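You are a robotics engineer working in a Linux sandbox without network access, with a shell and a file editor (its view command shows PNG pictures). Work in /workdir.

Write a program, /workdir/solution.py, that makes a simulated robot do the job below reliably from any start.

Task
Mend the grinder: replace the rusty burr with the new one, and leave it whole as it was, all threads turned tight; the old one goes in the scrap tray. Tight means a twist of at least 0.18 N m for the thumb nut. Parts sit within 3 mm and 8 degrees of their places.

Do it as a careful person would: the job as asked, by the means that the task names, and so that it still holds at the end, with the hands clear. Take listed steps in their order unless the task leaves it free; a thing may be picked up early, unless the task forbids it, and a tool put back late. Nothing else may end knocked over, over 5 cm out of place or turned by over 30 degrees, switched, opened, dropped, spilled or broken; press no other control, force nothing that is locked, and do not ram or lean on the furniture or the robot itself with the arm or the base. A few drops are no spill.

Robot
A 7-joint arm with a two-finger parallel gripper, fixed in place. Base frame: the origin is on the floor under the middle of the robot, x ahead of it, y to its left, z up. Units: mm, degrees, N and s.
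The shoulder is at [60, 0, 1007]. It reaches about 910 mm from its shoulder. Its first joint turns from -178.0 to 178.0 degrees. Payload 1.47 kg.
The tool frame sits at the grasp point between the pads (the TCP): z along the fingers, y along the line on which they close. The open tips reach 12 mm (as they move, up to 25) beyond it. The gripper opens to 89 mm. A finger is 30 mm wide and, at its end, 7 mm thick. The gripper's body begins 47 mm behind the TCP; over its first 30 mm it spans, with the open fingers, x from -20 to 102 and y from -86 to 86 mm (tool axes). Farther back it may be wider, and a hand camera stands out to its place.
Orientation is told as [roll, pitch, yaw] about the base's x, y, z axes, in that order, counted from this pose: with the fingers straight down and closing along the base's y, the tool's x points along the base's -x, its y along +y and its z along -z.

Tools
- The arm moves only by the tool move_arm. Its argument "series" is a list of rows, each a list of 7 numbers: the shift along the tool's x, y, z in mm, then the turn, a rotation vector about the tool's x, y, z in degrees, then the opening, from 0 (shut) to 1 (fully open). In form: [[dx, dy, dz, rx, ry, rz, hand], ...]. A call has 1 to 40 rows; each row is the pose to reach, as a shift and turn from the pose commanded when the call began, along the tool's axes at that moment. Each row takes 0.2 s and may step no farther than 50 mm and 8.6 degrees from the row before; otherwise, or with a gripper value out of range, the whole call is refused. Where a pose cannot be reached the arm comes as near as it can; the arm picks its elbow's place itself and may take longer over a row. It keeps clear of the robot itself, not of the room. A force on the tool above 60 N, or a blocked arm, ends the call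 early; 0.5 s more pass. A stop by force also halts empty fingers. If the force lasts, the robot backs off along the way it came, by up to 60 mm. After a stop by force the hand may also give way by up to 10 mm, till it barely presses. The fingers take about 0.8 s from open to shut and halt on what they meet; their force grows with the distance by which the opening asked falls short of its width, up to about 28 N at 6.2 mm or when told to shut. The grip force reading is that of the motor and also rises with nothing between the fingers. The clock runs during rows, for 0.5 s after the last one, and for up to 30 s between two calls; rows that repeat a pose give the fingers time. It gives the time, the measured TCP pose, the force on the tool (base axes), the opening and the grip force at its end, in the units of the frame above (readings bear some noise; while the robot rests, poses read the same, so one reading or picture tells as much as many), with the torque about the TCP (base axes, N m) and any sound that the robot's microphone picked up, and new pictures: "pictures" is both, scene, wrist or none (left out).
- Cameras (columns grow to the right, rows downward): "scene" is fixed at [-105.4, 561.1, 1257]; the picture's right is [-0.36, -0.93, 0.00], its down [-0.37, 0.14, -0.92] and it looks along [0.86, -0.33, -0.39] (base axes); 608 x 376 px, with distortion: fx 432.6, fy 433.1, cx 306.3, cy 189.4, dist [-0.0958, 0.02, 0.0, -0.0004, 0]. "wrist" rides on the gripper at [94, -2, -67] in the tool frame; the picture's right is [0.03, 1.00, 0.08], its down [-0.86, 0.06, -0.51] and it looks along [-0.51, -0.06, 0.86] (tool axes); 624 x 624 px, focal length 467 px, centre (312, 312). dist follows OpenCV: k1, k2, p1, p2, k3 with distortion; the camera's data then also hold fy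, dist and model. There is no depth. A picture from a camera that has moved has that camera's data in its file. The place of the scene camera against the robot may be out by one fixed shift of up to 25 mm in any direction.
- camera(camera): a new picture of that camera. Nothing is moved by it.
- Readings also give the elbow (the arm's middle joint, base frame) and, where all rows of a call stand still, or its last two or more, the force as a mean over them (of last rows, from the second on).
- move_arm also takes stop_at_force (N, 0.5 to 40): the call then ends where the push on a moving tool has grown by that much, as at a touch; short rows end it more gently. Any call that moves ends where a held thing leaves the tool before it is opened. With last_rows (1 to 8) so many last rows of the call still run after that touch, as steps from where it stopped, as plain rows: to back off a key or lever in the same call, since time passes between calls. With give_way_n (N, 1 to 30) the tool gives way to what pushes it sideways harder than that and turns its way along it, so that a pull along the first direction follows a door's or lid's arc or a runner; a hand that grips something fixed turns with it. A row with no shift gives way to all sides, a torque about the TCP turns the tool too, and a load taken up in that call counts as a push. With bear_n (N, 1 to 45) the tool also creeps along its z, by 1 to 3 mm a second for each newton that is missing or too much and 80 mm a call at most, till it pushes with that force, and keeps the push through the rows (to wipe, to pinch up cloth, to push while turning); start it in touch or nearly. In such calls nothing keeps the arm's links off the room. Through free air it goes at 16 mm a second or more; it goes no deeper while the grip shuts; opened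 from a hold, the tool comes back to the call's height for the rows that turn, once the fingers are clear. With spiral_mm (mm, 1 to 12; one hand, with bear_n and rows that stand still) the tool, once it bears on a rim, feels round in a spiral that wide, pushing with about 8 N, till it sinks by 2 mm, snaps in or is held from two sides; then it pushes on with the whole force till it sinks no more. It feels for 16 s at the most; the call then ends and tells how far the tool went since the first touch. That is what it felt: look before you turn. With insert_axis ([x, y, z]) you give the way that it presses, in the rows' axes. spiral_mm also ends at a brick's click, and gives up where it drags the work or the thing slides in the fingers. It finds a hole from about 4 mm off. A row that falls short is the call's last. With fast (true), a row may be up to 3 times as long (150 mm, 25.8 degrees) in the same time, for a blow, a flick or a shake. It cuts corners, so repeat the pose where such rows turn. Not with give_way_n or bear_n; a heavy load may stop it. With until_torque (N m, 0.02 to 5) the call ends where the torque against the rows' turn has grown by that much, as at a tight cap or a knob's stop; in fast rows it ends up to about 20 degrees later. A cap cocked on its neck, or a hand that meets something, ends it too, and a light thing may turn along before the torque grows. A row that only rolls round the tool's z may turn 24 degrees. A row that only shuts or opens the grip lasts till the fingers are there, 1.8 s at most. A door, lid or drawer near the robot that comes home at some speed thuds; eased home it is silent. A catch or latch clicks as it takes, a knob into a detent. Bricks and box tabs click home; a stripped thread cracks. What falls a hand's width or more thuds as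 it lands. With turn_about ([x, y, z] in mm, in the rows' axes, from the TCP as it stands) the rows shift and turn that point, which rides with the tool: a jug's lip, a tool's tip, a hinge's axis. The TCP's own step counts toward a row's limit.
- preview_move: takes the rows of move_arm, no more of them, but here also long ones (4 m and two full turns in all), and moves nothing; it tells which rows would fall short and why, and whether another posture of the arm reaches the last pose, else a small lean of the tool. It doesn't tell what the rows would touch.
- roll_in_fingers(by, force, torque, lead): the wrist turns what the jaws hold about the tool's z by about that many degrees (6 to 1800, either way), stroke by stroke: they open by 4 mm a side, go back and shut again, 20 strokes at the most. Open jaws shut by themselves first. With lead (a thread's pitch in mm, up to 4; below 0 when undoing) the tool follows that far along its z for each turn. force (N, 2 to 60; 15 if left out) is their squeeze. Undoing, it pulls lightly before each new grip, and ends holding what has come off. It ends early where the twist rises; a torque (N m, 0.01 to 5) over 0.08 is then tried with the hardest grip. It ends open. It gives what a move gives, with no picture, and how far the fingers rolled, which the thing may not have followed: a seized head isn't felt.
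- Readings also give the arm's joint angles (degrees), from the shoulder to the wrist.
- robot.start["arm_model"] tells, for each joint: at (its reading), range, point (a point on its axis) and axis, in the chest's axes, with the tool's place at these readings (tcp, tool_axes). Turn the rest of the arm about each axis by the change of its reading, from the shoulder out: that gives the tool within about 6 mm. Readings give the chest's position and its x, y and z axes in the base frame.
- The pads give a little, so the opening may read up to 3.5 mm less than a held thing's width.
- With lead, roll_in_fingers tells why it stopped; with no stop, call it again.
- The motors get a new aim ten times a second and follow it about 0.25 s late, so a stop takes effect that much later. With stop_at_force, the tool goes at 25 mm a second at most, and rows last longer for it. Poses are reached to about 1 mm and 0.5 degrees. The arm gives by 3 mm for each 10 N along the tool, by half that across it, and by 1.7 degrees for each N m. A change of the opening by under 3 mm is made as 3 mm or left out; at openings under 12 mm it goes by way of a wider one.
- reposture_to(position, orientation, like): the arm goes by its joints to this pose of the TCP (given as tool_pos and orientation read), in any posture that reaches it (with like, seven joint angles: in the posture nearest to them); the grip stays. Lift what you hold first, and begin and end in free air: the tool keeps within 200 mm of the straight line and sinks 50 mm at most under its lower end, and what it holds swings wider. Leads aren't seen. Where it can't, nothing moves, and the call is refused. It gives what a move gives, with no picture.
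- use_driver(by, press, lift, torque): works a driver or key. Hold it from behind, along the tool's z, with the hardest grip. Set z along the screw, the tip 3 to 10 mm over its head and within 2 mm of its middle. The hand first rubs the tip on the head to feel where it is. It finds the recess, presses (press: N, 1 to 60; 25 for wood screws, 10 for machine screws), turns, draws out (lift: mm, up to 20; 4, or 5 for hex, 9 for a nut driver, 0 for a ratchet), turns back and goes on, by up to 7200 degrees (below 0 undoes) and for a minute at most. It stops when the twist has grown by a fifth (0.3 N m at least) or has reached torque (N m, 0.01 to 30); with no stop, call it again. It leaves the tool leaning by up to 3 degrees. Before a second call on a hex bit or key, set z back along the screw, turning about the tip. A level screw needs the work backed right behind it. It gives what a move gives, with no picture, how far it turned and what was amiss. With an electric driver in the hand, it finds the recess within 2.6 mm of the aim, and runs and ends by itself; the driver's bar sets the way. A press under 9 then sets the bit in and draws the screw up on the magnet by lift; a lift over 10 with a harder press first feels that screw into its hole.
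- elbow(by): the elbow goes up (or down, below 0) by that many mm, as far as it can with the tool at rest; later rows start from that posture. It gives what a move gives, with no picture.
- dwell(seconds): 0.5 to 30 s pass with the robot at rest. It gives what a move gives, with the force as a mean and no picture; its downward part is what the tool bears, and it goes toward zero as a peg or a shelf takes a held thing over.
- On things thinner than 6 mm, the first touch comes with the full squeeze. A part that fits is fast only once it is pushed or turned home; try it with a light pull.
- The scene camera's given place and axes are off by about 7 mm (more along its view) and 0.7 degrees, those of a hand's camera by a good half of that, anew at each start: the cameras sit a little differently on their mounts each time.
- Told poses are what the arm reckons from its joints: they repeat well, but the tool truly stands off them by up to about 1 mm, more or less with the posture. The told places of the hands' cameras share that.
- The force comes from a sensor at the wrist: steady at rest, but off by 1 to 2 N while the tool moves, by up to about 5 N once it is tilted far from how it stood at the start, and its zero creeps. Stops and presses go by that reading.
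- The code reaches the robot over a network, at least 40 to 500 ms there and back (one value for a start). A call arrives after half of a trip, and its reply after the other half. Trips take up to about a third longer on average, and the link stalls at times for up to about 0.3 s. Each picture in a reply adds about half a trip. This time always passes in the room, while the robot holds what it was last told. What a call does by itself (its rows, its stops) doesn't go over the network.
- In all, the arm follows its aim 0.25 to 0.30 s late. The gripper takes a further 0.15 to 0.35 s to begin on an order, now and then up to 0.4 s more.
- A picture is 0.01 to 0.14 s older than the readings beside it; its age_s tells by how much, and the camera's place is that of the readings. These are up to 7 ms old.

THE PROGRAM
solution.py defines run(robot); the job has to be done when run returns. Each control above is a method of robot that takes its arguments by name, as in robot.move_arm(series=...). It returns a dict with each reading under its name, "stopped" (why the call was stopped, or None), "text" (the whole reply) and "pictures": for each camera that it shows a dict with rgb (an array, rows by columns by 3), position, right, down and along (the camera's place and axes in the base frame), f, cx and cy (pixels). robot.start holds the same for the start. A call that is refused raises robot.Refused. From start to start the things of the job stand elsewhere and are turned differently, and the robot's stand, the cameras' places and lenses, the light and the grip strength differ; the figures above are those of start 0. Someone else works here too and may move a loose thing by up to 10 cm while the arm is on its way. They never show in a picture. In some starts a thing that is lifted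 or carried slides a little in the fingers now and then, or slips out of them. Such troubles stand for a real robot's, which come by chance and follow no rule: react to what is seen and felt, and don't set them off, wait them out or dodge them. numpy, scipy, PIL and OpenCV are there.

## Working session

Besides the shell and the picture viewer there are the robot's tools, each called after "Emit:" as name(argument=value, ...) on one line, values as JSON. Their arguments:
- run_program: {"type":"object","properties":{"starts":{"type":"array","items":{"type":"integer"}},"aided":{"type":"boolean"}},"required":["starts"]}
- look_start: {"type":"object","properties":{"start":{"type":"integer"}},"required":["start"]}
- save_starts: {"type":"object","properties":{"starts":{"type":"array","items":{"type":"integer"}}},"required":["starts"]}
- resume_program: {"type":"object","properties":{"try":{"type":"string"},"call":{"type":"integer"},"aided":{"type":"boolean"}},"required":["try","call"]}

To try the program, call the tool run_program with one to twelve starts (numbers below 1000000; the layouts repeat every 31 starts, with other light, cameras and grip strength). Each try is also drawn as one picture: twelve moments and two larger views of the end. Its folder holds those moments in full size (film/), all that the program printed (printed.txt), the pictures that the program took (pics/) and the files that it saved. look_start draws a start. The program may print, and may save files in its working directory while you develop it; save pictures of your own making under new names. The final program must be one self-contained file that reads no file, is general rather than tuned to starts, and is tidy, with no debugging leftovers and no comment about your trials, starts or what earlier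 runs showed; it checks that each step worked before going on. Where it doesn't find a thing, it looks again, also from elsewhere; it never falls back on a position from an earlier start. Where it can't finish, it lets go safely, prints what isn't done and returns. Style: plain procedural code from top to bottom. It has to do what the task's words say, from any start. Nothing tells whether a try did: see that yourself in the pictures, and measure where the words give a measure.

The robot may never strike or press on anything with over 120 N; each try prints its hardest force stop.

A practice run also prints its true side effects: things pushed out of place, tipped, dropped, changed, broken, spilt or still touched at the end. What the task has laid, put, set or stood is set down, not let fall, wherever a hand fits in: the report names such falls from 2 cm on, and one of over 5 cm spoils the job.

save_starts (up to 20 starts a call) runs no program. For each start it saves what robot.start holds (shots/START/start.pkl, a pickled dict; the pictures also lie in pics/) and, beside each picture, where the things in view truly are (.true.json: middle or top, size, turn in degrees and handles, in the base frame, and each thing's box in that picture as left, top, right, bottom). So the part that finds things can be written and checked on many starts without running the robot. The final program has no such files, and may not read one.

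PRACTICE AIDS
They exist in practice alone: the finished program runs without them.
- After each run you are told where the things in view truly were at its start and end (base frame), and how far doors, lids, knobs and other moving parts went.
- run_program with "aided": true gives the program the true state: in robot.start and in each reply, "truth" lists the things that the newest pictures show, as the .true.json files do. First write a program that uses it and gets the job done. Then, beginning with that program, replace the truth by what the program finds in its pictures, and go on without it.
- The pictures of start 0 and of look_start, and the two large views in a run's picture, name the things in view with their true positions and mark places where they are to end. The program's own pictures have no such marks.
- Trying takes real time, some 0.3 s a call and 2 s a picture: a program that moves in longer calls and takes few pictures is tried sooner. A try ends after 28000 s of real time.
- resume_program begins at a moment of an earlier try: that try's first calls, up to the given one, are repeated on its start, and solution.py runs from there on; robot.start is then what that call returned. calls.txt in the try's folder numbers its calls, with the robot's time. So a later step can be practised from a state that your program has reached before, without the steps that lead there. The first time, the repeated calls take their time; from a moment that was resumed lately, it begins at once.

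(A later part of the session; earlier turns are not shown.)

```bash
cd /workdir && cat src/d_move.py src/e_find.py
```

```text
# ---------------------------------------------------------------- moving the arm

def hand_at(place, twist=0.0, lean=(0, 0, 0)):
    """A tool pose. With no twist and no lean the fingers point down and the camera is on the far side."""
    yaw = bearing(place - SHOULDER) + twist
    return frame(place, turn(lean) @ turn(UP * yaw) @ np.diag([1.0, -1.0, -1.0]))


def twist_of(tool):
    ahead = turn(-swing(-tool[:3, 2])) @ tool[:3, 0]
    return wrap(bearing(ahead) - bearing(tool[:3, 3] - SHOULDER))


def stretch(tool):
    """How far the wrist is from the shoulder."""
    wrist = tool[:3, 3] - WRIST_BEHIND * tool[:3, 2] - SHOULDER
    along = wrist @ tool[:3, 2]
    return float(np.hypot(along, np.sqrt(wrist @ wrist - along ** 2) - WRIST_ASIDE))


def within_reach(tool):
    """Lean the tool about its tips as far as the arm needs to get there."""
    pivot, axis = apply(tool, (0, 0, 22)), heading(bearing(tool[:3, 3] - SHOULDER) - 90)
    for _ in range(100):
        if stretch(tool) <= ARM_SPAN:
            break
        tool = turned_about(tool, pivot, 0.4 * axis)
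    return tool


def note(reply):
    """Keep the readings of a reply, and notice when the held part is gone."""
    axes = Rotation.from_euler("xyz", reply["orientation"], degrees=True).as_matrix() @ np.diag([-1.0, 1.0, -1.0])
    state.update(tool=frame(reply["tool_pos"], axes), width=reply["gripper_width"], reply=reply)
    name = state["held"]
    if name:
        poses[name] = state["tool"] @ state["hold"]
        if "left the tool" in str(reply["stopped"]) or state["width"] < 4:
            state["held"] = None
            raise Setback(f"the {name} slipped out of the fingers")
    return reply


def send(robot, path, **options):
    steps = [np.linalg.inv(state["tool"]) @ pose for pose in path]
    rows = [[*map(float, step[:3, 3]), *map(float, turn_vector(step[:3, :3])), state["opening"] / FULL_OPENING]
            for step in steps]
    return note(robot.move_arm(series=rows, **options))


def set_opening(robot, opening):
    state["opening"] = float(min(opening, FULL_OPENING))
    send(robot, [state["tool"]] * 2)


def course(start, target, pace):
    """Tool poses from start to target, a row apart, that never twist through the wrist's dead angle."""
    ends = [np.concatenate([tool[:3, 3], [twist_of(tool)], swing(-tool[:3, 2])]) for tool in (start, target)]
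    change = ends[1] - ends[0]
    swept = abs(change[3] + wrap(bearing(target[:3, 3] - SHOULDER) - bearing(start[:3, 3] - SHOULDER)))
    count = int(np.ceil(1.35 * max(np.linalg.norm(change[:3]) / pace, np.hypot(swept, np.linalg.norm(change[4:])) / 8)))
    while True:
        shares = np.linspace(0, 1, max(count, 1) + 1)[1:]
        shares -= 0.055 * np.sin(2 * np.pi * shares)
        path = [within_reach(hand_at(row[:3], row[3], row[4:])) for row in ends[0] + shares[:, None] * change]
        steps = [np.linalg.inv(a) @ b for a, b in zip([start] + path, path)]
        if all(np.linalg.norm(step[:3, 3]) < 49 and np.linalg.norm(turn_vector(step[:3, :3])) < 8.4 for step in steps):
            return path
        if count > 200:
            raise Setback("there is no smooth way to a pose")
        count += 2


def glide(robot, target, pace, **options):
    """Go straight for a pose, in as many calls as it takes; return why the arm stopped early, if it did."""
    for _ in range(8):
        path = course(state["tool"], target, pace)
        turns = [np.linalg.norm(turn_vector(state["tool"][:3, :3].T @ pose[:3, :3])) for pose in path]
        count = next((k for k, angle in enumerate(turns) if k == 40 or angle > 160), len(path))
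        stopped = send(robot, path[:count], **options)["stopped"]
        if stopped or count == len(path):
            return stopped
    return "the arm does not get on"


def unwind(robot, target):
    """Go to a pose by the joints, into the plain posture with the elbow up; tell whether that was possible."""
    angles = Rotation.from_matrix(target[:3, :3] @ np.diag([-1.0, 1.0, -1.0])).as_euler("xyz", degrees=True)
    like = [bearing(target[:3, 3] - SHOULDER), 10, 0, 80, 0, 70, -twist_of(target)]
    try:
        note(robot.reposture_to(position=target[:3, 3].tolist(), orientation=angles.tolist(), like=like))
    except robot.Refused:
        return False
    return True


def miss(target):
    """How far the tips are from where this pose wants them, with a degree counted as a millimetre."""
    step = np.linalg.inv(state["tool"]) @ within_reach(target)
    return max(np.linalg.norm(apply(step, (0, 0, 25)) - (0, 0, 25)), np.linalg.norm(turn_vector(step[:3, :3])))


def move(robot, target, within=2.5):
    """Move through free air and check the arrival."""
    for _ in range(3):
        if miss(target) <= within:
            return
        stopped = glide(robot, target, 32 if state["held"] else 45)
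        if stopped:
            raise Setback(f"the arm was stopped: {stopped}")
    if miss(target) > 6:
        state["cramped"] = True
        raise Setback("the arm fell short of a pose")


def feel(robot, target, force, pace=4.0):
    """Creep toward a pose; tell whether the tool met this force on the way."""
    return bool(glide(robot, target, pace, stop_at_force=force))


def posts(without=()):
    """All that stands on the bench, as upright cylinders: rows of x, y, radius and top."""
    rows = list(state["paper"])
    for name, pose in poses.items():
        if name != state["held"] and name not in without:
            for corners in corners_of(name, pose):
                middle, radius = cv2.minEnclosingCircle(corners[:, :2].astype(np.float32))
                rows.append([*middle, radius, corners[:, 2].max()])
    return np.array(rows).reshape(-1, 4)


def hand_points(width):
    """Points all over the wrist, the hand and what it holds, in the tool's frame."""
    pieces = finger_pieces(width) + [box((70, 122), (-45, 45), (-48, -100))]
    points = [a + share * (b - a) for corners in pieces for k, a in enumerate(corners) for b in corners[k:]
              for share in (0.33, 0.67)]
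    wrist = lathe((42, -75), *[(58, -z) for z in range(100, 300, 30)])[::3]
    held = corners_of(state["held"], state["hold"]) if state["held"] else []
    return np.vstack([points, wrist, *[corners[::3] for corners in held]])


def want_of_room(points, obstacles, margin):
    """How far these points would have to rise to clear the obstacles by this margin."""
    near = np.linalg.norm(points[:, None, :2] - obstacles[:, :2], axis=2) < obstacles[:, 2] + margin
    return float(np.max((obstacles[:, 3] + margin - points[:, None, 2])[near], initial=0.0))


def travel(robot, target, within=2.5):
    """Move to a pose, over whatever stands in the way."""
    start, points, obstacles = state["tool"], hand_points(state["width"]), posts()
    path = course(start, target, 15)
    wants = [want_of_room(apply(pose, points), obstacles, 12) for pose in path]
    if max(wants) > 0 and (apart(start, target) > 8 or abs(twist_of(start) - twist_of(target)) > 8):
        height = max(pose[2, 3] + want for pose, want in zip(path, wants) if want > 0)
        for end in (start, target):
            move(robot, shifted(end, UP * max(height - end[2, 3], 0.0)))
    move(robot, target, within)


# ---------------------------------------------------------------- finding things

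def take_view(robot):
    reply = send(robot, [state["tool"]], pictures="wrist")
    return make_view(reply["pictures"]["wrist"], state["tool"], state["width"])


def looking_down(place, distance):
    """The tool pose from which the camera looks straight down on a place."""
    outward = heading(bearing(place - SHOULDER))
    eye = frame(place + UP * distance, np.column_stack([np.cross(outward, UP), -outward, -UP]))
    return eye @ np.linalg.inv(state["bracket"] @ state["mount"])


def look_down(robot, place, distance):
    tool = looking_down(place, distance)
    travel(robot, shifted(tool, UP * want_of_room(apply(tool, hand_points(state["width"])), posts(), 20)))
    return take_view(robot)


def sweep(robot):
    """Pictures from above of all that the arm can reach, but for the place of the scene camera's stand."""
    stand = frame(robot.start["pictures"]["scene"]["position"])
    for radius, angles in ((550, (10, 40, 70)), (720, (70, 45, 20, -5)), (550, (-20, -50, -80, 100, 130))):
        for angle in angles:
            tool = within_reach(looking_down(SHOULDER + radius * heading(angle), 280))
            if apart(tool, stand) > 240 and unwind(robot, tool):
                yield take_view(robot)


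def patches(view, name):
    """The outlines, in pixels, of the patches of a picture that have this thing's colour."""
    cues = view["cues"]
    brass = (cues["brass"] > 0.28) & (cues["red"] > 0.08) & (cues["red"] < 0.9 * cues["brass"])
    mask = {"new burr": view["steel"], "tray": view["steel"], "thumb nut": brass, "grinder": brass,
            "hopper": cues["green"] > 0.2, "rusty burr": cues["red"] > 0.25,
            "crank": (cues["red"] > 0.35) & (cues["brass"] < 0.35)}[name]
    mask = cv2.medianBlur((mask & (hidden_by(view, {}) == 0)).astype(np.uint8), 3)
    mask = cv2.morphologyEx(mask, cv2.MORPH_CLOSE, np.ones((7, 7), np.uint8))
    contours, _ = cv2.findContours(mask, cv2.RETR_LIST, cv2.CHAIN_APPROX_NONE)
    return [contour[:, 0].astype(np.float32) for contour in contours if cv2.contourArea(contour, True) < -10]


def bare_round(view, contour):
    """The share of bare bench in a ring round a patch."""
    inner, outer = np.zeros((2, *view["size"]), np.uint8)
    cover(inner, contour, 5)
    cover(outer, contour, 12)
    return float(np.mean(view["bare"][outer > inner]))


def floor_at(place):
    """The height of what a loose part would lie on here: the grinder's plate, the tray or the bench."""
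    for name, half, height in (("grinder", (61, 61), 79), ("tray", (57, 44), 4)):
        if name in poses and np.all(np.abs(apply(np.linalg.inv(poses[name]), place)[:2]) < np.array(half) * state["scale"]):
            return state["bench"] + height * state["scale"]
    return state["bench"]


def seat_of(name, yaw):
    return upright(poses["grinder"][:3, 3] + UP * SEATS[name] * state["scale"], yaw)


def on_shaft(pose):
    return apart(pose, poses["grinder"]) < 6 and tilt_of(pose) < 20 and pose[2, 3] > state["bench"] + 50


def above(name, pose):
    """The other things that may hide this one from the camera."""
    return {other: place for other, place in poses.items() if other != name and place[2, 3] > pose[2, 3] + 10}


def refit(name, guess, views, doubt):
    """Fit a resting thing that may be off the guess by about this many millimetres."""
    if name in SEATS and on_shaft(guess):
        tilt = 5 if name == "crank" else 0
        slack = (0.3, 0.3, doubt, tilt, tilt, 4 * doubt)
    elif tilt_of(guess) > 20:
        slack = (doubt, doubt, 1, 6, 6, 4 * doubt)
    else:
        slack = (doubt, doubt, 0, 0, 0, 4 * doubt)
    distance = np.linalg.norm(eye_of(views[-1])[:3, 3] - guess[:3, 3])
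    reach = max(6, round(doubt * views[-1]["f"][0] / distance))
    return fit(name, guess, views, slack, above(name, guess), (reach, max(reach // 2, 4), 3))


def guesses(name, view):
    """Poses in which a thing may rest, given the patches of its colour."""
    anchor, least, most = (np.array(value) * state["scale"] for value in PATCHES[name])
    if name in ("crank", "thumb nut"):
        yield from (seat_of(name, yaw) for yaw in range(0, 360, YAW_STEPS.get(name, 360)))
    for contour in patches(view, name):
        for floor in state["bench"] + np.array([0, 4, 79] if name in SEATS else [0]) * state["scale"]:
            patch = point_at(view, contour, floor + anchor[2])[:, :2].astype(np.float32)
            middle, radius = cv2.minEnclosingCircle(patch)
            middle = np.array([*middle, floor + anchor[2]])
            if not least < 2 * radius < most or cv2.contourArea(patch) < 1.2 * radius ** 2:
                continue
            if any(np.linalg.norm(apply(poses[other], PATCHES[other][0]) - middle) < 25
                   for other in SEATS if other != name and other in poses and not on_shaft(poses[other])):
                continue
            if name in SEATS and (floor_at(middle) != floor or floor == state["bench"] and bare_round(view, contour) < 0.4):
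                continue
            for tipping in [(0, 0, 0)] + ([] if on_shaft(frame(middle)) else TIPPED.get(name, [])):
                for yaw in range(0, 360, 30 if any(tipping) else YAW_STEPS.get(name, 360)):
                    pose = frame(axes=turn(UP * yaw) @ turn(tipping))
                    pose[2, 3] = floor - np.vstack(corners_of(name, pose))[:, 2].min()
                    mark = apply(pose, anchor)
                    yield shifted(pose, point_at(view, project(view, middle), mark[2]) - mark)


def keep(name, pose):
    """Store a pose. The grinder, which looks alike from four sides, takes along what sits on its shaft."""
    if name == "grinder":
        yaw = bearing(poses[name][:3, 0])
        pose = upright(pose[:3, 3], yaw + wrap(bearing(pose[:3, 0]) - yaw, 90))
        for part in [part for part in SEATS if part in poses and part != state["held"] and on_shaft(poses[part])]:
            poses[part] = pose @ np.linalg.inv(poses[name]) @ poses[part]
    poses[name] = pose


def spot_tray(view):
    for contour in patches(view, "tray"):
        rim = point_at(view, contour, state["bench"] + 18)[:, :2].astype(np.float32)
        middle, sides, yaw = cv2.minAreaRect(rim)
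        whole = contour.min() > 2 and np.all(contour.max(0) < np.array(view["size"][::-1]) - 3)
        if whole and 80 < min(sides) < 135 and 108 < max(sides) < 168 and bare_round(view, contour) > 0.55:
            poses["tray"] = upright((*middle, state["bench"]), yaw + 90 * (sides[1] > sides[0]))
            return True
    return False


def spot(name, view):
    """Search a whole picture for a thing; keep its pose and tell whether it was there."""
    if name == "tray":
        return spot_tray(view)
    fits = [refit(name, guess, [view], 7) for guess in guesses(name, view)]
    pose, quality = max(fits, key=lambda found: found[1] - 0.25 * (tilt_of(found[0]) > 20), default=(None, 0.0))
    if quality >= SURE[name]:
        keep(name, pose)
    return quality >= SURE[name]


def track(name, view, doubt=3.0):
    """Tell whether a thing is still about where it was, and refine its pose."""
    if name == "tray":
        return spot_tray(view)
    pose, quality = refit(name, poses[name], [view], doubt)
    found = quality >= SURE[name] and apart(pose, poses[name]) < 3 * doubt
    if found:
        keep(name, pose)
    return found


def middle_of(name):
    corners = np.vstack(corners_of(name, poses[name]))
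    return (corners.min(0) + corners.max(0)) / 2


def lookouts(robot, name):
    """Pictures in which to search for a thing: round its last place, then of the whole bench."""
    if name in poses:
        place = np.append(middle_of(name)[:2], state["bench"])
        yield look_down(robot, place, 420)
        for angle in (90, 180, 270, 0):
            yield look_down(robot, place + 130 * heading(bearing(place - SHOULDER) + angle), 420)
    yield from sweep(robot)


def search(robot, name):
    """Find a thing anew, and confirm it from straight above."""
    for view in lookouts(robot, name):
        if spot(name, view):
            place = middle_of(name)
            if spot(name, look_down(robot, place, 280)) and np.linalg.norm(middle_of(name) - place) < 110:
                return
    raise Stuck(f"the {name} is nowhere to be seen")


def inspect(robot, name, twist=0.0, doubt=3.0):
    """Take a close look at a thing; tell whether it was where it was expected, and else find it."""
    if name in SEATS and on_shaft(poses[name]):
        travel(robot, hand_at(poses["grinder"][:3, 3] + UP * (190 * state["scale"] + 42), twist))
        view = take_view(robot)
        if not track("grinder", view):
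            search(robot, "grinder")
            return False
    else:
        view = look_down(robot, middle_of(name), 280 if name == "tray" else 170)
    if track(name, view, doubt):
        return True
    search(robot, name)
    return False


# ---------------------------------------------------------------- the first look round

def spot_grinder(view):
    """The grinder's rough pose from a single picture, with the hopper's size as the measure of its distance."""
    fits = []
    for contour in patches(view, "hopper"):
        middle, radius = cv2.minEnclosingCircle(contour)
        depth = 48 * view["f"][0] / radius
        if 200 < depth < 900:
            rim = apply(eye_of(view), np.append((middle - view["centre"]) / view["f"], 1) * depth)
            fits += [fit("grinder with hopper", upright(rim - UP * 131, yaw), [view], (20, 20, 30, 0, 0, 20),
                         reaches=(20, 10, 5, 3)) for yaw in (0, 30, 60)]
    pose, quality = max(fits, key=lambda found: found[1], default=(None, 0.0))
    return pose if quality > 0.62 else None


def calibrate(robot, pose):
    """Measure the grinder's pose and size and the camera's mount together, from several sides."""
    views, whole = [], "grinder with hopper"
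    state.update(mount=np.eye(4), scale=1.0, calibrated=False)
    for distance, twist in ((450, None), (370, None), (255, 0), (245, 110), (240, -110)):
        place = pose[:3, 3]
        move(robot, looking_down(place, distance) if twist is None else hand_at(place + UP * distance, twist))
        views.append(take_view(robot))
        pose, quality = fit(whole, pose, views, (15, 15, 30, 0, 0, 5), None, (30, 16, 8, 4),
                            0.04, (3, 3, 3, 0.4, 0.4, 0.4))
        if fit(whole, pose, views[-1:], (1, 1, 1, 0, 0, 1))[1] < 0.45:
            return None
    state.update(calibrated=True, bench=pose[2, 3])
    poses["grinder"] = pose
    poses["thumb nut"] = seat_of("thumb nut", 0)
    poses["crank"], _ = max((refit("crank", seat_of("crank", yaw), views[:2], 7) for yaw in range(0, 360, 15)),
                            key=lambda found: found[1])
    pose, quality = fit(whole, pose, views, (10, 10, 10, 0, 0, 5), above("grinder", pose), (5, 3, 3),
                        0.03, (5, 5, 5, 0.6, 0.6, 0.6))
    poses["grinder"], state["bench"] = pose, pose[2, 3]
    poses["hopper"], _ = max((refit("hopper", seat_of("hopper", yaw), views, 2) for yaw in range(0, 180, 10)),
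                             key=lambda found: found[1])
    poses["thumb nut"], _ = refit("thumb nut", seat_of("thumb nut", 0), views, 3)
    poses["rusty burr"] = seat_of("rusty burr", 0)
    state["yaws"] = {name: bearing(poses[name][:3, 0]) - bearing(pose[:3, 0]) for name in ("hopper", "crank")}
    return views if quality > 0.7 else None


def chart(views):
    """Map the bare bench, and note where paper stands."""
    cells = np.dstack([CELLS, np.full(CELLS.shape[:2], state["bench"])])
    bare, paper = np.zeros((2, *CELLS.shape[:2]), bool)
    for view in views:
        pixels = project(view, cells)
        inside = np.all((pixels > 4) & (pixels < np.array(view["size"][::-1]) - 5), axis=2)
        bare |= inside & (read(view["bare"].astype(np.float32), pixels) > 0.5)
        paper |= inside & (read(view["paper"].astype(np.float32), pixels) > 0.5)
    state["bare"] = ndimage.binary_closing(bare, iterations=2)
    paper &= ~state["bare"] & (np.linalg.norm(CELLS - poses["tray"][:2, 3], axis=2) > 90)
    heights = np.minimum(2 * CELL * ndimage.distance_transform_edt(~state["bare"]), 200)
    state["paper"] = [[*CELLS[i, j], 15, state["bench"] + heights[i, j]]
                      for i, j in np.argwhere(paper) if i % 4 == 0 and j % 4 == 0]


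def survey(robot):
    """Find the grinder, the new burr, the tray and the free room on the bench."""
    views, close = [], None
    for view in sweep(robot):
        views.append(view)
        if len(views) >= 3:
            rough = (spot_grinder(seen) for seen in (views if len(views) == 3 else views[-1:]))
            close = next(filter(None, (calibrate(robot, pose) for pose in rough if pose is not None)), None)
            if close:
                break
    if not close:
        raise Stuck("the grinder is nowhere to be seen")
    views += close[:2]
    for name in ("tray", "new burr"):
        if not any(spot(name, view) for view in views):
            search(robot, name)
    chart(views)
```

```bash
cd /workdir && cat src/f_handle.py; cat dev/wrap.py; cat dev/build.sh; cat dev/ed.py; cat dev/resume.py
```

```text
# ---------------------------------------------------------------- taking and putting

# For each part: its width where it is gripped, the height of the pads' lowest corner, and the tool's tilts.
# A burr can only be held by its foot, and the tool leans so that the shaft passes in front of the hand.
GRIPS = {"thumb nut": (26, 3.5, (0, 10, 20)), "crank": (20, 1.8, (0, 5, -5)), "hopper": (21, 54, (0, 5, 10, 15)),
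         "rusty burr": (37, 0.0, (45,)), "new burr": (37, 0.0, (45,))}


def grip_on(name, yaw, tilt):
    """The tool's pose in the frame of an upright part."""
    width, height, _ = GRIPS[name]
    side = -1 if tilt >= 0 else 1
    past_axis = np.interp(abs(tilt), [8, 15, 30, 45], [15, 7.5, 3.5, 3])
    corner = frame((side * past_axis, 0, height * state["scale"]), turn((0, -tilt, 0)) @ np.diag([1.0, -1.0, -1.0]))
    return upright((0, 0, 0), yaw) @ corner @ frame((-side * 15, 0, -fingertip(width * state["scale"])))


def awkwardness(tool, name, rise):
    """A cost of working at this tool pose and rising from it: for reach, twist and things in the way."""
    twist = abs(twist_of(tool))
    points = apply(tool, hand_points(GRIPS[name][0] + 10))
    stack = [other for other in poses if apart(poses[other], tool) < 25 or other == name]
    return (5 * max(stretch(shifted(tool, UP * rise)) + 3 - ARM_SPAN, 0) + 0.3 * max(330 - stretch(tool), 0)
            + twist / 20 + 20 * max(twist - 160, 0) + 10 * min(want_of_room(points, posts(stack), 8), 30))


def wanted_yaw(name):
    return bearing(poses["grinder"][:3, 0]) + state["yaws"][name]


def levelled(pose):
    return frame(pose[:3, 3], turn(-swing(pose[:3, 2])) @ pose[:3, :3])


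def way_off(name):
    """How far a part has to rise from its seat to be clear of the shaft."""
    return (SHAFT_TOP - SEATS[name]) * state["scale"] + 7


def choose_grip(name, destination):
    """The handiest tool pose for taking an upright part to its destination."""
    pose, choices = levelled(poses[name]), []
    if on_shaft(pose):
        pose[:2, 3] = poses["grinder"][:2, 3]
    outward = bearing(pose[:3, 3] - SHOULDER) - bearing(pose[:3, 0])
    tilts = (0,) if name == "thumb nut" and on_shaft(pose) else GRIPS[name][2]
    for yaw in (0, 180) if name == "crank" else outward + np.arange(-150, 151, 30):
        for tilt in tilts:
            grip = grip_on(name, yaw, tilt)
            cost = awkwardness(pose @ grip, name, way_off(name) if on_shaft(pose) else 0)
            cost += 2 * abs(tilt - tilts[0]) + 30 * (name == "crank" and yaw == 180)
            if destination == "shaft" and name in state["yaws"]:
                cost += awkwardness(seat_of(name, wanted_yaw(name)) @ grip, name, way_off(name))
            choices.append((cost, pose @ grip))
    return min(choices, key=lambda choice: choice[0])[1]


def reach_for(robot, name, destination):
    """Bring the open fingers round a part."""
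    if not any(inspect(robot, name, twist_of(choose_grip(name, destination))) for _ in range(3)):
        raise Setback(f"the {name} can't be made out")
    tool, opening = choose_grip(name, destination), GRIPS[name][0] * state["scale"] + 9
    state["opening"] = opening
    travel(robot, shifted(tool, UP * want_of_room(apply(tool, hand_points(opening)), posts(), 8)), 0.6)
    set_opening(robot, opening)
    if feel(robot, shifted(tool, UP * 4), 4):
        raise Setback(f"the fingers met something above the {name}")
    to_floor = GRIPS[name][1] == 0
    feel(robot, shifted(tool, UP * -3 * to_floor), 3, 1.2)
    if state["tool"][2, 3] > tool[2, 3] + 2.5:
        raise Setback(f"the fingers don't get down beside the {name}")


def grasp(robot, name):
    """Shut the fingers on a part, and measure how it sits in them."""
    set_opening(robot, 0)
    if not -7 < state["width"] - GRIPS[name][0] * state["scale"] < 4:
        raise Setback(f"the fingers missed the {name}")
    tilt = 5 if name == "crank" else 0
    pose, quality = fit(name, poses[name], [take_view(robot)], (1, 1, 0, tilt, tilt, 5))
    if quality < SURE[name] or name == "new burr":
        pose = poses[name]
    state.update(held=name, hold=np.linalg.inv(state["tool"]) @ pose)


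def roll(robot, angle, step=24.0, **options):
    """Turn the upright tool about its own axis, anticlockwise as seen from above."""
    count = max(int(np.ceil(abs(angle) / step)), 1)
    rows = [[0, 0, 0, 0, 0, float(-angle * k / count), state["opening"] / FULL_OPENING] for k in range(1, count + 1)]
    return note(robot.move_arm(series=rows, **options))["stopped"]


def regrip_nut(robot, twist):
    """Let go of the nut, wind the wrist to this twist, and grip again on the shaft's axis."""
    set_opening(robot, GRIPS["thumb nut"][0] * state["scale"] + 10)
    roll(robot, twist - twist_of(state["tool"]))
    view = take_view(robot)
    if not track("grinder", view) and not (spot("grinder", view) and apart(poses["grinder"], state["tool"]) < 5):
        raise Setback("the grinder has shifted")
    track("thumb nut", view, 2)
    place = np.append(poses["grinder"][:2, 3], (poses["thumb nut"] @ grip_on("thumb nut", 0, 0))[2, 3])
    move(robot, hand_at(place, twist), 0.5)
    set_opening(robot, 0)
    if abs(state["width"] - GRIPS["thumb nut"][0] * state["scale"]) > 4:
        raise Setback("the fingers missed the thumb nut")


def bear_down(robot, force):
    """Push on what is gripped, or ease off, till the tool bears down with about this force."""
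    for _ in range(5):
        missing = force - state["reply"]["contact_force"][2]
        if abs(missing) < 1 + 0.15 * force:
            return
        send(robot, [shifted(state["tool"], -UP * missing * share) for share in (0.2, 0.4)])


def unscrew(robot):
    """Undo the nut stroke by stroke till a light pull lifts it. The grinder is held down while it breaks loose."""
    regrip_nut(robot, 0)
    bear_down(robot, 12)
    roll(robot, 25, 4)
    bear_down(robot, 0)
    for _ in range(18):
        regrip_nut(robot, -STROKE / 2)
        hold = np.linalg.inv(state["tool"]) @ poses["thumb nut"]
        roll(robot, STROKE)
        free = not feel(robot, shifted(state["tool"], UP * 5), 4, 0.8)
        poses["thumb nut"] = state["tool"] @ hold
        if free:
            state.update(held="thumb nut", hold=hold)
            return
    raise Setback("the thumb nut does not come off")


def take(robot, name, destination):
    """Grip a part and lift it clear, the nut by way of its thread."""
    reach_for(robot, name, destination)
    threaded = on_shaft(poses[name])
    if name == "thumb nut" and threaded:
        unscrew(robot)
    else:
        grasp(robot, name)
    rise = seat_of(name, 0)[2, 3] + way_off(name) - poses[name][2, 3] if threaded else 12
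    if feel(robot, shifted(state["tool"], UP * rise), 8):
        raise Setback(f"the {name} catches on its way up")


def holding_at(pose):
    """The tool pose that has the held part at this pose."""
    return pose @ np.linalg.inv(state["hold"])


def handy_pose(place):
    """An upright pose of the held part at a place, turned as suits the arm best."""
    outward = bearing(place - SHOULDER) - bearing(np.linalg.inv(state["hold"])[:3, 0])
    choices = [upright(place, outward + twist) for twist in range(-120, 121, 30)]
    return min(choices, key=lambda pose: awkwardness(holding_at(pose), state["held"], 0))


def check_hold(view):
    """See whether the held part has slid in the fingers."""
    name = state["held"]
    pose, quality = fit(name, poses[name], [view], (0.1, 0.1, 4, 4, 4, 4), reaches=(20, 8, 3))
    if quality >= SURE[name]:
        poses[name], state["hold"] = pose, np.linalg.inv(state["tool"]) @ pose


def let_go(robot):
    """Open the fingers a little, rise clear of all things and open them fully."""
    state["held"] = None
    set_opening(robot, max(state["width"] + 9, state["opening"], 30))
    rise = want_of_room(apply(state["tool"], hand_points(state["width"])), posts(), 10)
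    glide(robot, shifted(state["tool"], UP * max(rise, 10)), 20)
    state["opening"] = FULL_OPENING


def parking_place(name):
    """A place on the bench with room for a part and for the hand, near the grinder and well within reach."""
    room = CELL * ndimage.distance_transform_edt(state["bare"])
    for x, y, radius, top in posts():
        room = np.minimum(room, np.linalg.norm(CELLS - (x, y), axis=2) - radius - 0.15 * (top - state["bench"]))
    reach = np.linalg.norm(CELLS - SHOULDER[:2], axis=2)
    score = (np.minimum(room, 85 if name == "thumb nut" else 110) - 0.4 * np.maximum(np.abs(reach - 540) - 110, 0)
             - 0.1 * np.linalg.norm(CELLS - poses["grinder"][:2, 3], axis=2))
    return np.append(CELLS[np.unravel_index(np.argmax(score), score.shape)], state["bench"])


def set_down(robot, place):
    """Stand the held part on the bench or in the tray, with its middle at this place."""
    name, pose = state["held"], handy_pose(place)
    if name == "crank":
        pose = pose @ frame((-42, 0, 0))
    travel(robot, holding_at(shifted(pose, UP * 32)))
    check_hold(take_view(robot))
    if feel(robot, holding_at(shifted(pose, UP * 10)), 4):
        state["bare"] &= np.linalg.norm(CELLS - place[:2], axis=2) > 40
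        raise Setback(f"something is in the way of the {name}")
    feel(robot, holding_at(shifted(pose, UP * -8)), 4, 1.5)
    let_go(robot)
    poses[name] = pose


def thread_on(robot):
    """Lower the held part down the shaft, feeling round for its hole wherever it stops short."""
    name = state["held"]
    for _ in range(3):
        seat = seat_of(name, wanted_yaw(name)) if name in state["yaws"] else handy_pose(seat_of(name, 0)[:3, 3])
        travel(robot, holding_at(shifted(seat, UP * (way_off(name) + 6))))
        view = take_view(robot)
        if track("grinder", view):
            break
        search(robot, "grinder")
    else:
        raise Setback("the grinder can't be made out")
    check_hold(view)
    seat = seat_of(name, wanted_yaw(name) if name in state["yaws"] else bearing(seat[:3, 0]))
    height, lowest, middle, pokes = way_off(name) - 2, np.inf, np.zeros(3), 0
    while pokes < 22:
        aim = middle + 0.6 * np.sqrt(pokes) * heading(137.5 * pokes)
        move(robot, holding_at(shifted(seat, aim + UP * height)), 0.35)
        feel(robot, holding_at(shifted(seat, aim - UP * 5)), 4 if name == "hopper" else 3, 2)
        gap = poses[name][2, 3] - seat[2, 3]
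        if gap < (10 if name == "thumb nut" else 4):
            let_go(robot)
            poses[name] = shifted(seat, UP * gap * (name == "thumb nut"))
            return
        if gap < lowest - 4:
            lowest, middle, pokes = gap, aim, 0
        height, pokes = gap + 2, pokes + 1
        move(robot, shifted(state["tool"], UP * 2), 1)
    raise Setback(f"the {name} does not go down the shaft")


def is_at(name, destination):
    pose = poses[name]
    if destination == "shaft":
        turned = abs(wrap(bearing(pose[:3, 0]) - wanted_yaw(name))) if name in state["yaws"] else 0
        gap = pose[2, 3] - seat_of(name, 0)[2, 3]
        return on_shaft(pose) and gap < (11 if name == "thumb nut" else 4) and turned < 6
    floor = (floor_at(middle_of(name)) - state["bench"]) / state["scale"]
    return not on_shaft(pose) and (0 < floor < 10 if destination == "tray" else floor == 0)


def straighten(robot):
    """Rise well clear of all things and take the plain posture there."""
    place = np.append(state["tool"][:2, 3], max(state["tool"][2, 3], state["bench"] + 340))
    glide(robot, frame(place, state["tool"][:3, :3]), 32)
    unwind(robot, hand_at(SHOULDER * (1, 1, 0) + 520 * heading(bearing(place - SHOULDER)) + UP * place[2]))


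def free_the_hand(robot):
    """Set down whatever is held, and draw back."""
    if state["held"]:
        points = apply(state["tool"], hand_points(state["width"]))
        if not feel(robot, shifted(state["tool"], UP * (want_of_room(points, posts(), 8) + 2)), 8):
            if state.pop("cramped", False):
                straighten(robot)
            set_down(robot, parking_place(state["held"]))
            return
        feel(robot, shifted(state["tool"], UP * -100), 4, 2)
    let_go(robot)
    if state.pop("cramped", False):
        straighten(robot)


def transfer(robot, name, destination):
    """Bring a part to the bench, the tray or the shaft, and see that it is there."""
    for attempt in range(7):
        try:
            if attempt:
                free_the_hand(robot)
                search(robot, name)
            if not is_at(name, destination):
                if destination == "tray":
                    inspect(robot, "tray")
                take(robot, name, destination)
                if destination == "shaft":
                    thread_on(robot)
                elif destination == "tray":
                    inspect(robot, "tray")
                    set_down(robot, poses["tray"][:3, 3] + UP * 4)
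                else:
                    set_down(robot, parking_place(name))
            inspect(robot, name, twist_of(state["tool"]), 5)
            if is_at(name, destination):
                return
        except Setback as trouble:
            print(f"Trying again: {trouble}.")
    raise Stuck(f"the {name} could not be brought to the {destination}")


def tighten(robot):
    reach_for(robot, "thumb nut", "shaft")
    for _ in range(18):
        regrip_nut(robot, STROKE / 2)
        bear_down(robot, 4)
        if roll(robot, -STROKE, 24 if poses["thumb nut"][2, 3] > seat_of("thumb nut", 0)[2, 3] + 3 else 8, until_torque=0.1):
            break
    regrip_nut(robot, 45)
    bear_down(robot, 12)
    for _ in range(30):
        roll(robot, -1.5, 3)
        if abs(state["reply"]["ft_torque"][2]) > TIGHT:
            break
    bear_down(robot, 0)
    let_go(robot)
    inspect(robot, "thumb nut", 0, 7)


# ---------------------------------------------------------------- the job

STEPS = [("thumb nut", "bench"), ("crank", "bench"), ("hopper", "bench"), ("rusty burr", "tray"),
         ("new burr", "shaft"), ("hopper", "shaft"), ("crank", "shaft"), ("thumb nut", "shaft")]


def run(robot):
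    poses.clear()
    state.clear()
    state.update(grey=np.full(3, 100.0), mount=np.eye(4), scale=1.0, calibrated=False, held=None, paper=[],
                 opening=FULL_OPENING)
    note(robot.start)
    picture = robot.start["pictures"]["wrist"]
    eye = frame(picture["position"], np.column_stack([picture["right"], picture["down"], picture["along"]]))
    state["bracket"] = np.linalg.inv(state["tool"]) @ eye
    try:
        survey(robot)
        for name, destination in STEPS:
            transfer(robot, name, destination)
        tighten(robot)
    except (Setback, Stuck) as trouble:
        print(f"Giving up: {trouble}.")


# ======== dev logging ========
import pickle as _pk, time as _tm, traceback as _tb
np.set_printoptions(precision=1,suppress=True,linewidth=200)
_L=open('log.txt','w'); _D={'fits':[],'views':[],'snaps':[]}; _C={'n':0,'truth':{},'depth':0}
def _log(*a): print('%3d %5.0f'%(_C['n'],state.get('reply',{}).get('clock',0)),'  '*_C['depth'],*a,file=_L); _L.flush()
def _p(p): return '(%.1f %.1f %.1f y%.1f t%.1f)'%(*p[:3,3],bearing(p[:3,0]),tilt_of(p))
class _Robot:
    def __init__(s,r): s._r=r; s.start=r.start; s.Refused=r.Refused
    def __getattr__(s,n):
        f=getattr(s._r,n)
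        def g(**k):
            try: r=f(**k)
            except s.Refused as e:
                _C['n']+=1; _log('REFUSED',n,e); raise
            _C['n']+=1
            for t in r.get('truth') or []: _C['truth'][t['name']]=dict(t,n=_C['n'])
            if 'tool_pos' in r:
                print('%3d %5.0f'%(_C['n'],r['clock']),n,len(k.get('series',[])),{a:b for a,b in k.items() if a!='series'},r['tool_pos'],r['orientation'],'F',r['contact_force'],'T',r['ft_torque'],'w',r['gripper_width'],'J',[round(x) for x in r['joint angles']],r['stopped'] or '',file=_M); _M.flush()
            if n=='roll_in_fingers': _log('roll',k,r['stopped'],r['tool_pos'],r['orientation'],[l for l in r['text'].split('\n') if l.split(':')[0] not in ('clock','tool_pos','orientation','joint angles','elbow','chest position','chest axes','grasp_force',"joints allow a turn about the tool's z of")])
            elif 'sound' in r.get('text',''): _log('sound',[l for l in r['text'].split('\n') if 'sound' in l])
            return r
        return g
_M=open('moves.txt','w')
def _truth(name):
    t=_C['truth'].get({'grinder':'coffee grinder','tray':'scrap tray'}.get(name,name))
    return '' if not t or t['n']<_C['n']-1 else 'TRUE %s z%s y%s t%s'%(t['centre'][:2],t['foot_top_z'][0],t['yaw'],t['tilt'])
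def _wrap(fn,post=None,pre=False):
    f=globals()[fn]
    def g(*a,**k):
        args=[x for x in a if isinstance(x,str)]
        if pre: _log('>',fn,*args); _C['depth']+=1
        try: r=f(*a,**k)
        except Setback as e:
            if pre: _log('SETBACK',e)
            raise
        finally:
            if pre: _C['depth']-=1
        if post: post(a,r)
        return r
    globals()[fn]=g
def _snap(a,r): _D['snaps'].append((_C['n'],[x for x in a if isinstance(x,str)],_pk.dumps(({k:v for k,v in state.items() if k!='reply'},poses))))
def _view(a,r):
    r['id']=len(_D['views']); _D['views'].append((_C['n'],{k:v for k,v in a[0].items() if k!='rgb'},a[1],a[2],state['grey'].copy()))
def _fit(a,r): _C['q']=r[1]; _D['fits'].append((_C['n'],a[0],a[1],[v['id'] for v in a[2]],r[0],r[1],state['mount'],state['scale'],a[4] if len(a)>4 else None))
def _hold():
    h=state['hold']; return 'hold %s %s'%(h[:3,3],turn_vector(h[:3,:3]@turn(-UP*(bearing(h[0,:3])*-1))@np.diag([1.,-1,-1])))
_wrap('make_view',_view); _wrap('fit',_fit)
_wrap('track',lambda a,r:_log('track',a[0],r,'q%.2f'%_C['q'],_p(poses[a[0]]),_truth(a[0])))
_wrap('spot',lambda a,r:_log('spot',a[0],r,_p(poses[a[0]]) if r else '',_truth(a[0])))
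_wrap('calibrate',lambda a,r:_log('calibrate',r is not None,'s%.3f'%state['scale'],state['mount'][:3,3],turn_vector(state['mount'][:3,:3]),{k:_p(v) for k,v in poses.items()},_truth('thumb nut'),_truth('grinder')))
_wrap('grasp',lambda a,r:_log('grasp',a[1],'w',state['width'],'q%.2f'%_C['q'],_hold(),_truth(a[1])))
_wrap('check_hold',lambda a,r:_log('check_hold','q%.2f'%_C['q'],_hold(),_p(poses[state['held']]),_truth(state['held'])))
_wrap('feel',lambda a,r:_log('feel',r,'tool-target',state['tool'][:3,3]-a[1][:3,3],'F',state['reply']['contact_force']))
for _n in ('search','thread_on','set_down','free_the_hand','tighten'): _wrap(_n,None,True)
for _n in ('transfer','survey'): _wrap(_n,_snap,True)
_run=run
def _resume(robot):
    import base64,zlib
    n,k,blob=RESUME; st,ps=_pk.loads(zlib.decompress(base64.b64decode(blob))); state.update(st); poses.update(ps); _C['n']=n
    robot.start['pictures']['scene']={'position':SCENE}
    note(robot.start)
    try:
        for name,dest in STEPS[k:]: transfer(robot,name,dest)
        tighten(robot)
    except (Setback,Stuck) as e: print('Giving up',e)
def run(robot):
    try: (_resume if 'RESUME' in globals() else _run)(_Robot(robot))
    except Exception: print(_tb.format_exc()[-900:])
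    finally: _pk.dump(_D,open('dev.pkl','wb')); _log('END',{k:_p(v) for k,v in poses.items()})
#!/bin/bash
cd /workdir
cat src/*.py > solution.py
if [ "$1" != "final" ]; then cat dev/wrap.py $@ >> solution.py; fi
python3 -m py_compile solution.py && wc -l solution.py
import glob
def sub(old,new,count=1):
    hits=[p for p in glob.glob('/workdir/src/*.py') if old in open(p).read()]
    assert len(hits)==1,(hits,old[:60])
    s=open(hits[0]).read(); assert s.count(old)==count,(s.count(old),old[:60])
    open(hits[0],'w').write(s.replace(old,new))
def fn(name,new):
    """replace a whole top-level function"""
    hits=[p for p in glob.glob('/workdir/src/*.py') if f'def {name}(' in open(p).read()]
    assert len(hits)==1,(hits,name)
    s=open(hits[0]).read(); a=s.index(f'def {name}('); b=s.find('\n\n\n',a); b=len(s) if b<0 else b+3
    open(hits[0],'w').write(s[:a]+(new.strip('\n')+('\n\n\n' if name!='run' else '\n') if new else '')+s[b:])
import sys,pickle,base64,zlib,json,glob,os
d='/workdir/runs/'+sys.argv[1]; k=int(sys.argv[2]); D=pickle.load(open(d+'/dev.pkl','rb'))
n,args,blob=D['snaps'][k]
pos=json.load(open(d+'/pics/000_scene.json'))['position']
open('/tmp/res.py','w').write('SCENE=%r\nRESUME=(%d,%d,%r)\n'%(pos,n,k,base64.b64encode(zlib.compress(blob))))
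print('resume at call',n,'after',args); os.system('/workdir/dev/build.sh /tmp/res.py '+' '.join(sys.argv[3:]))
```

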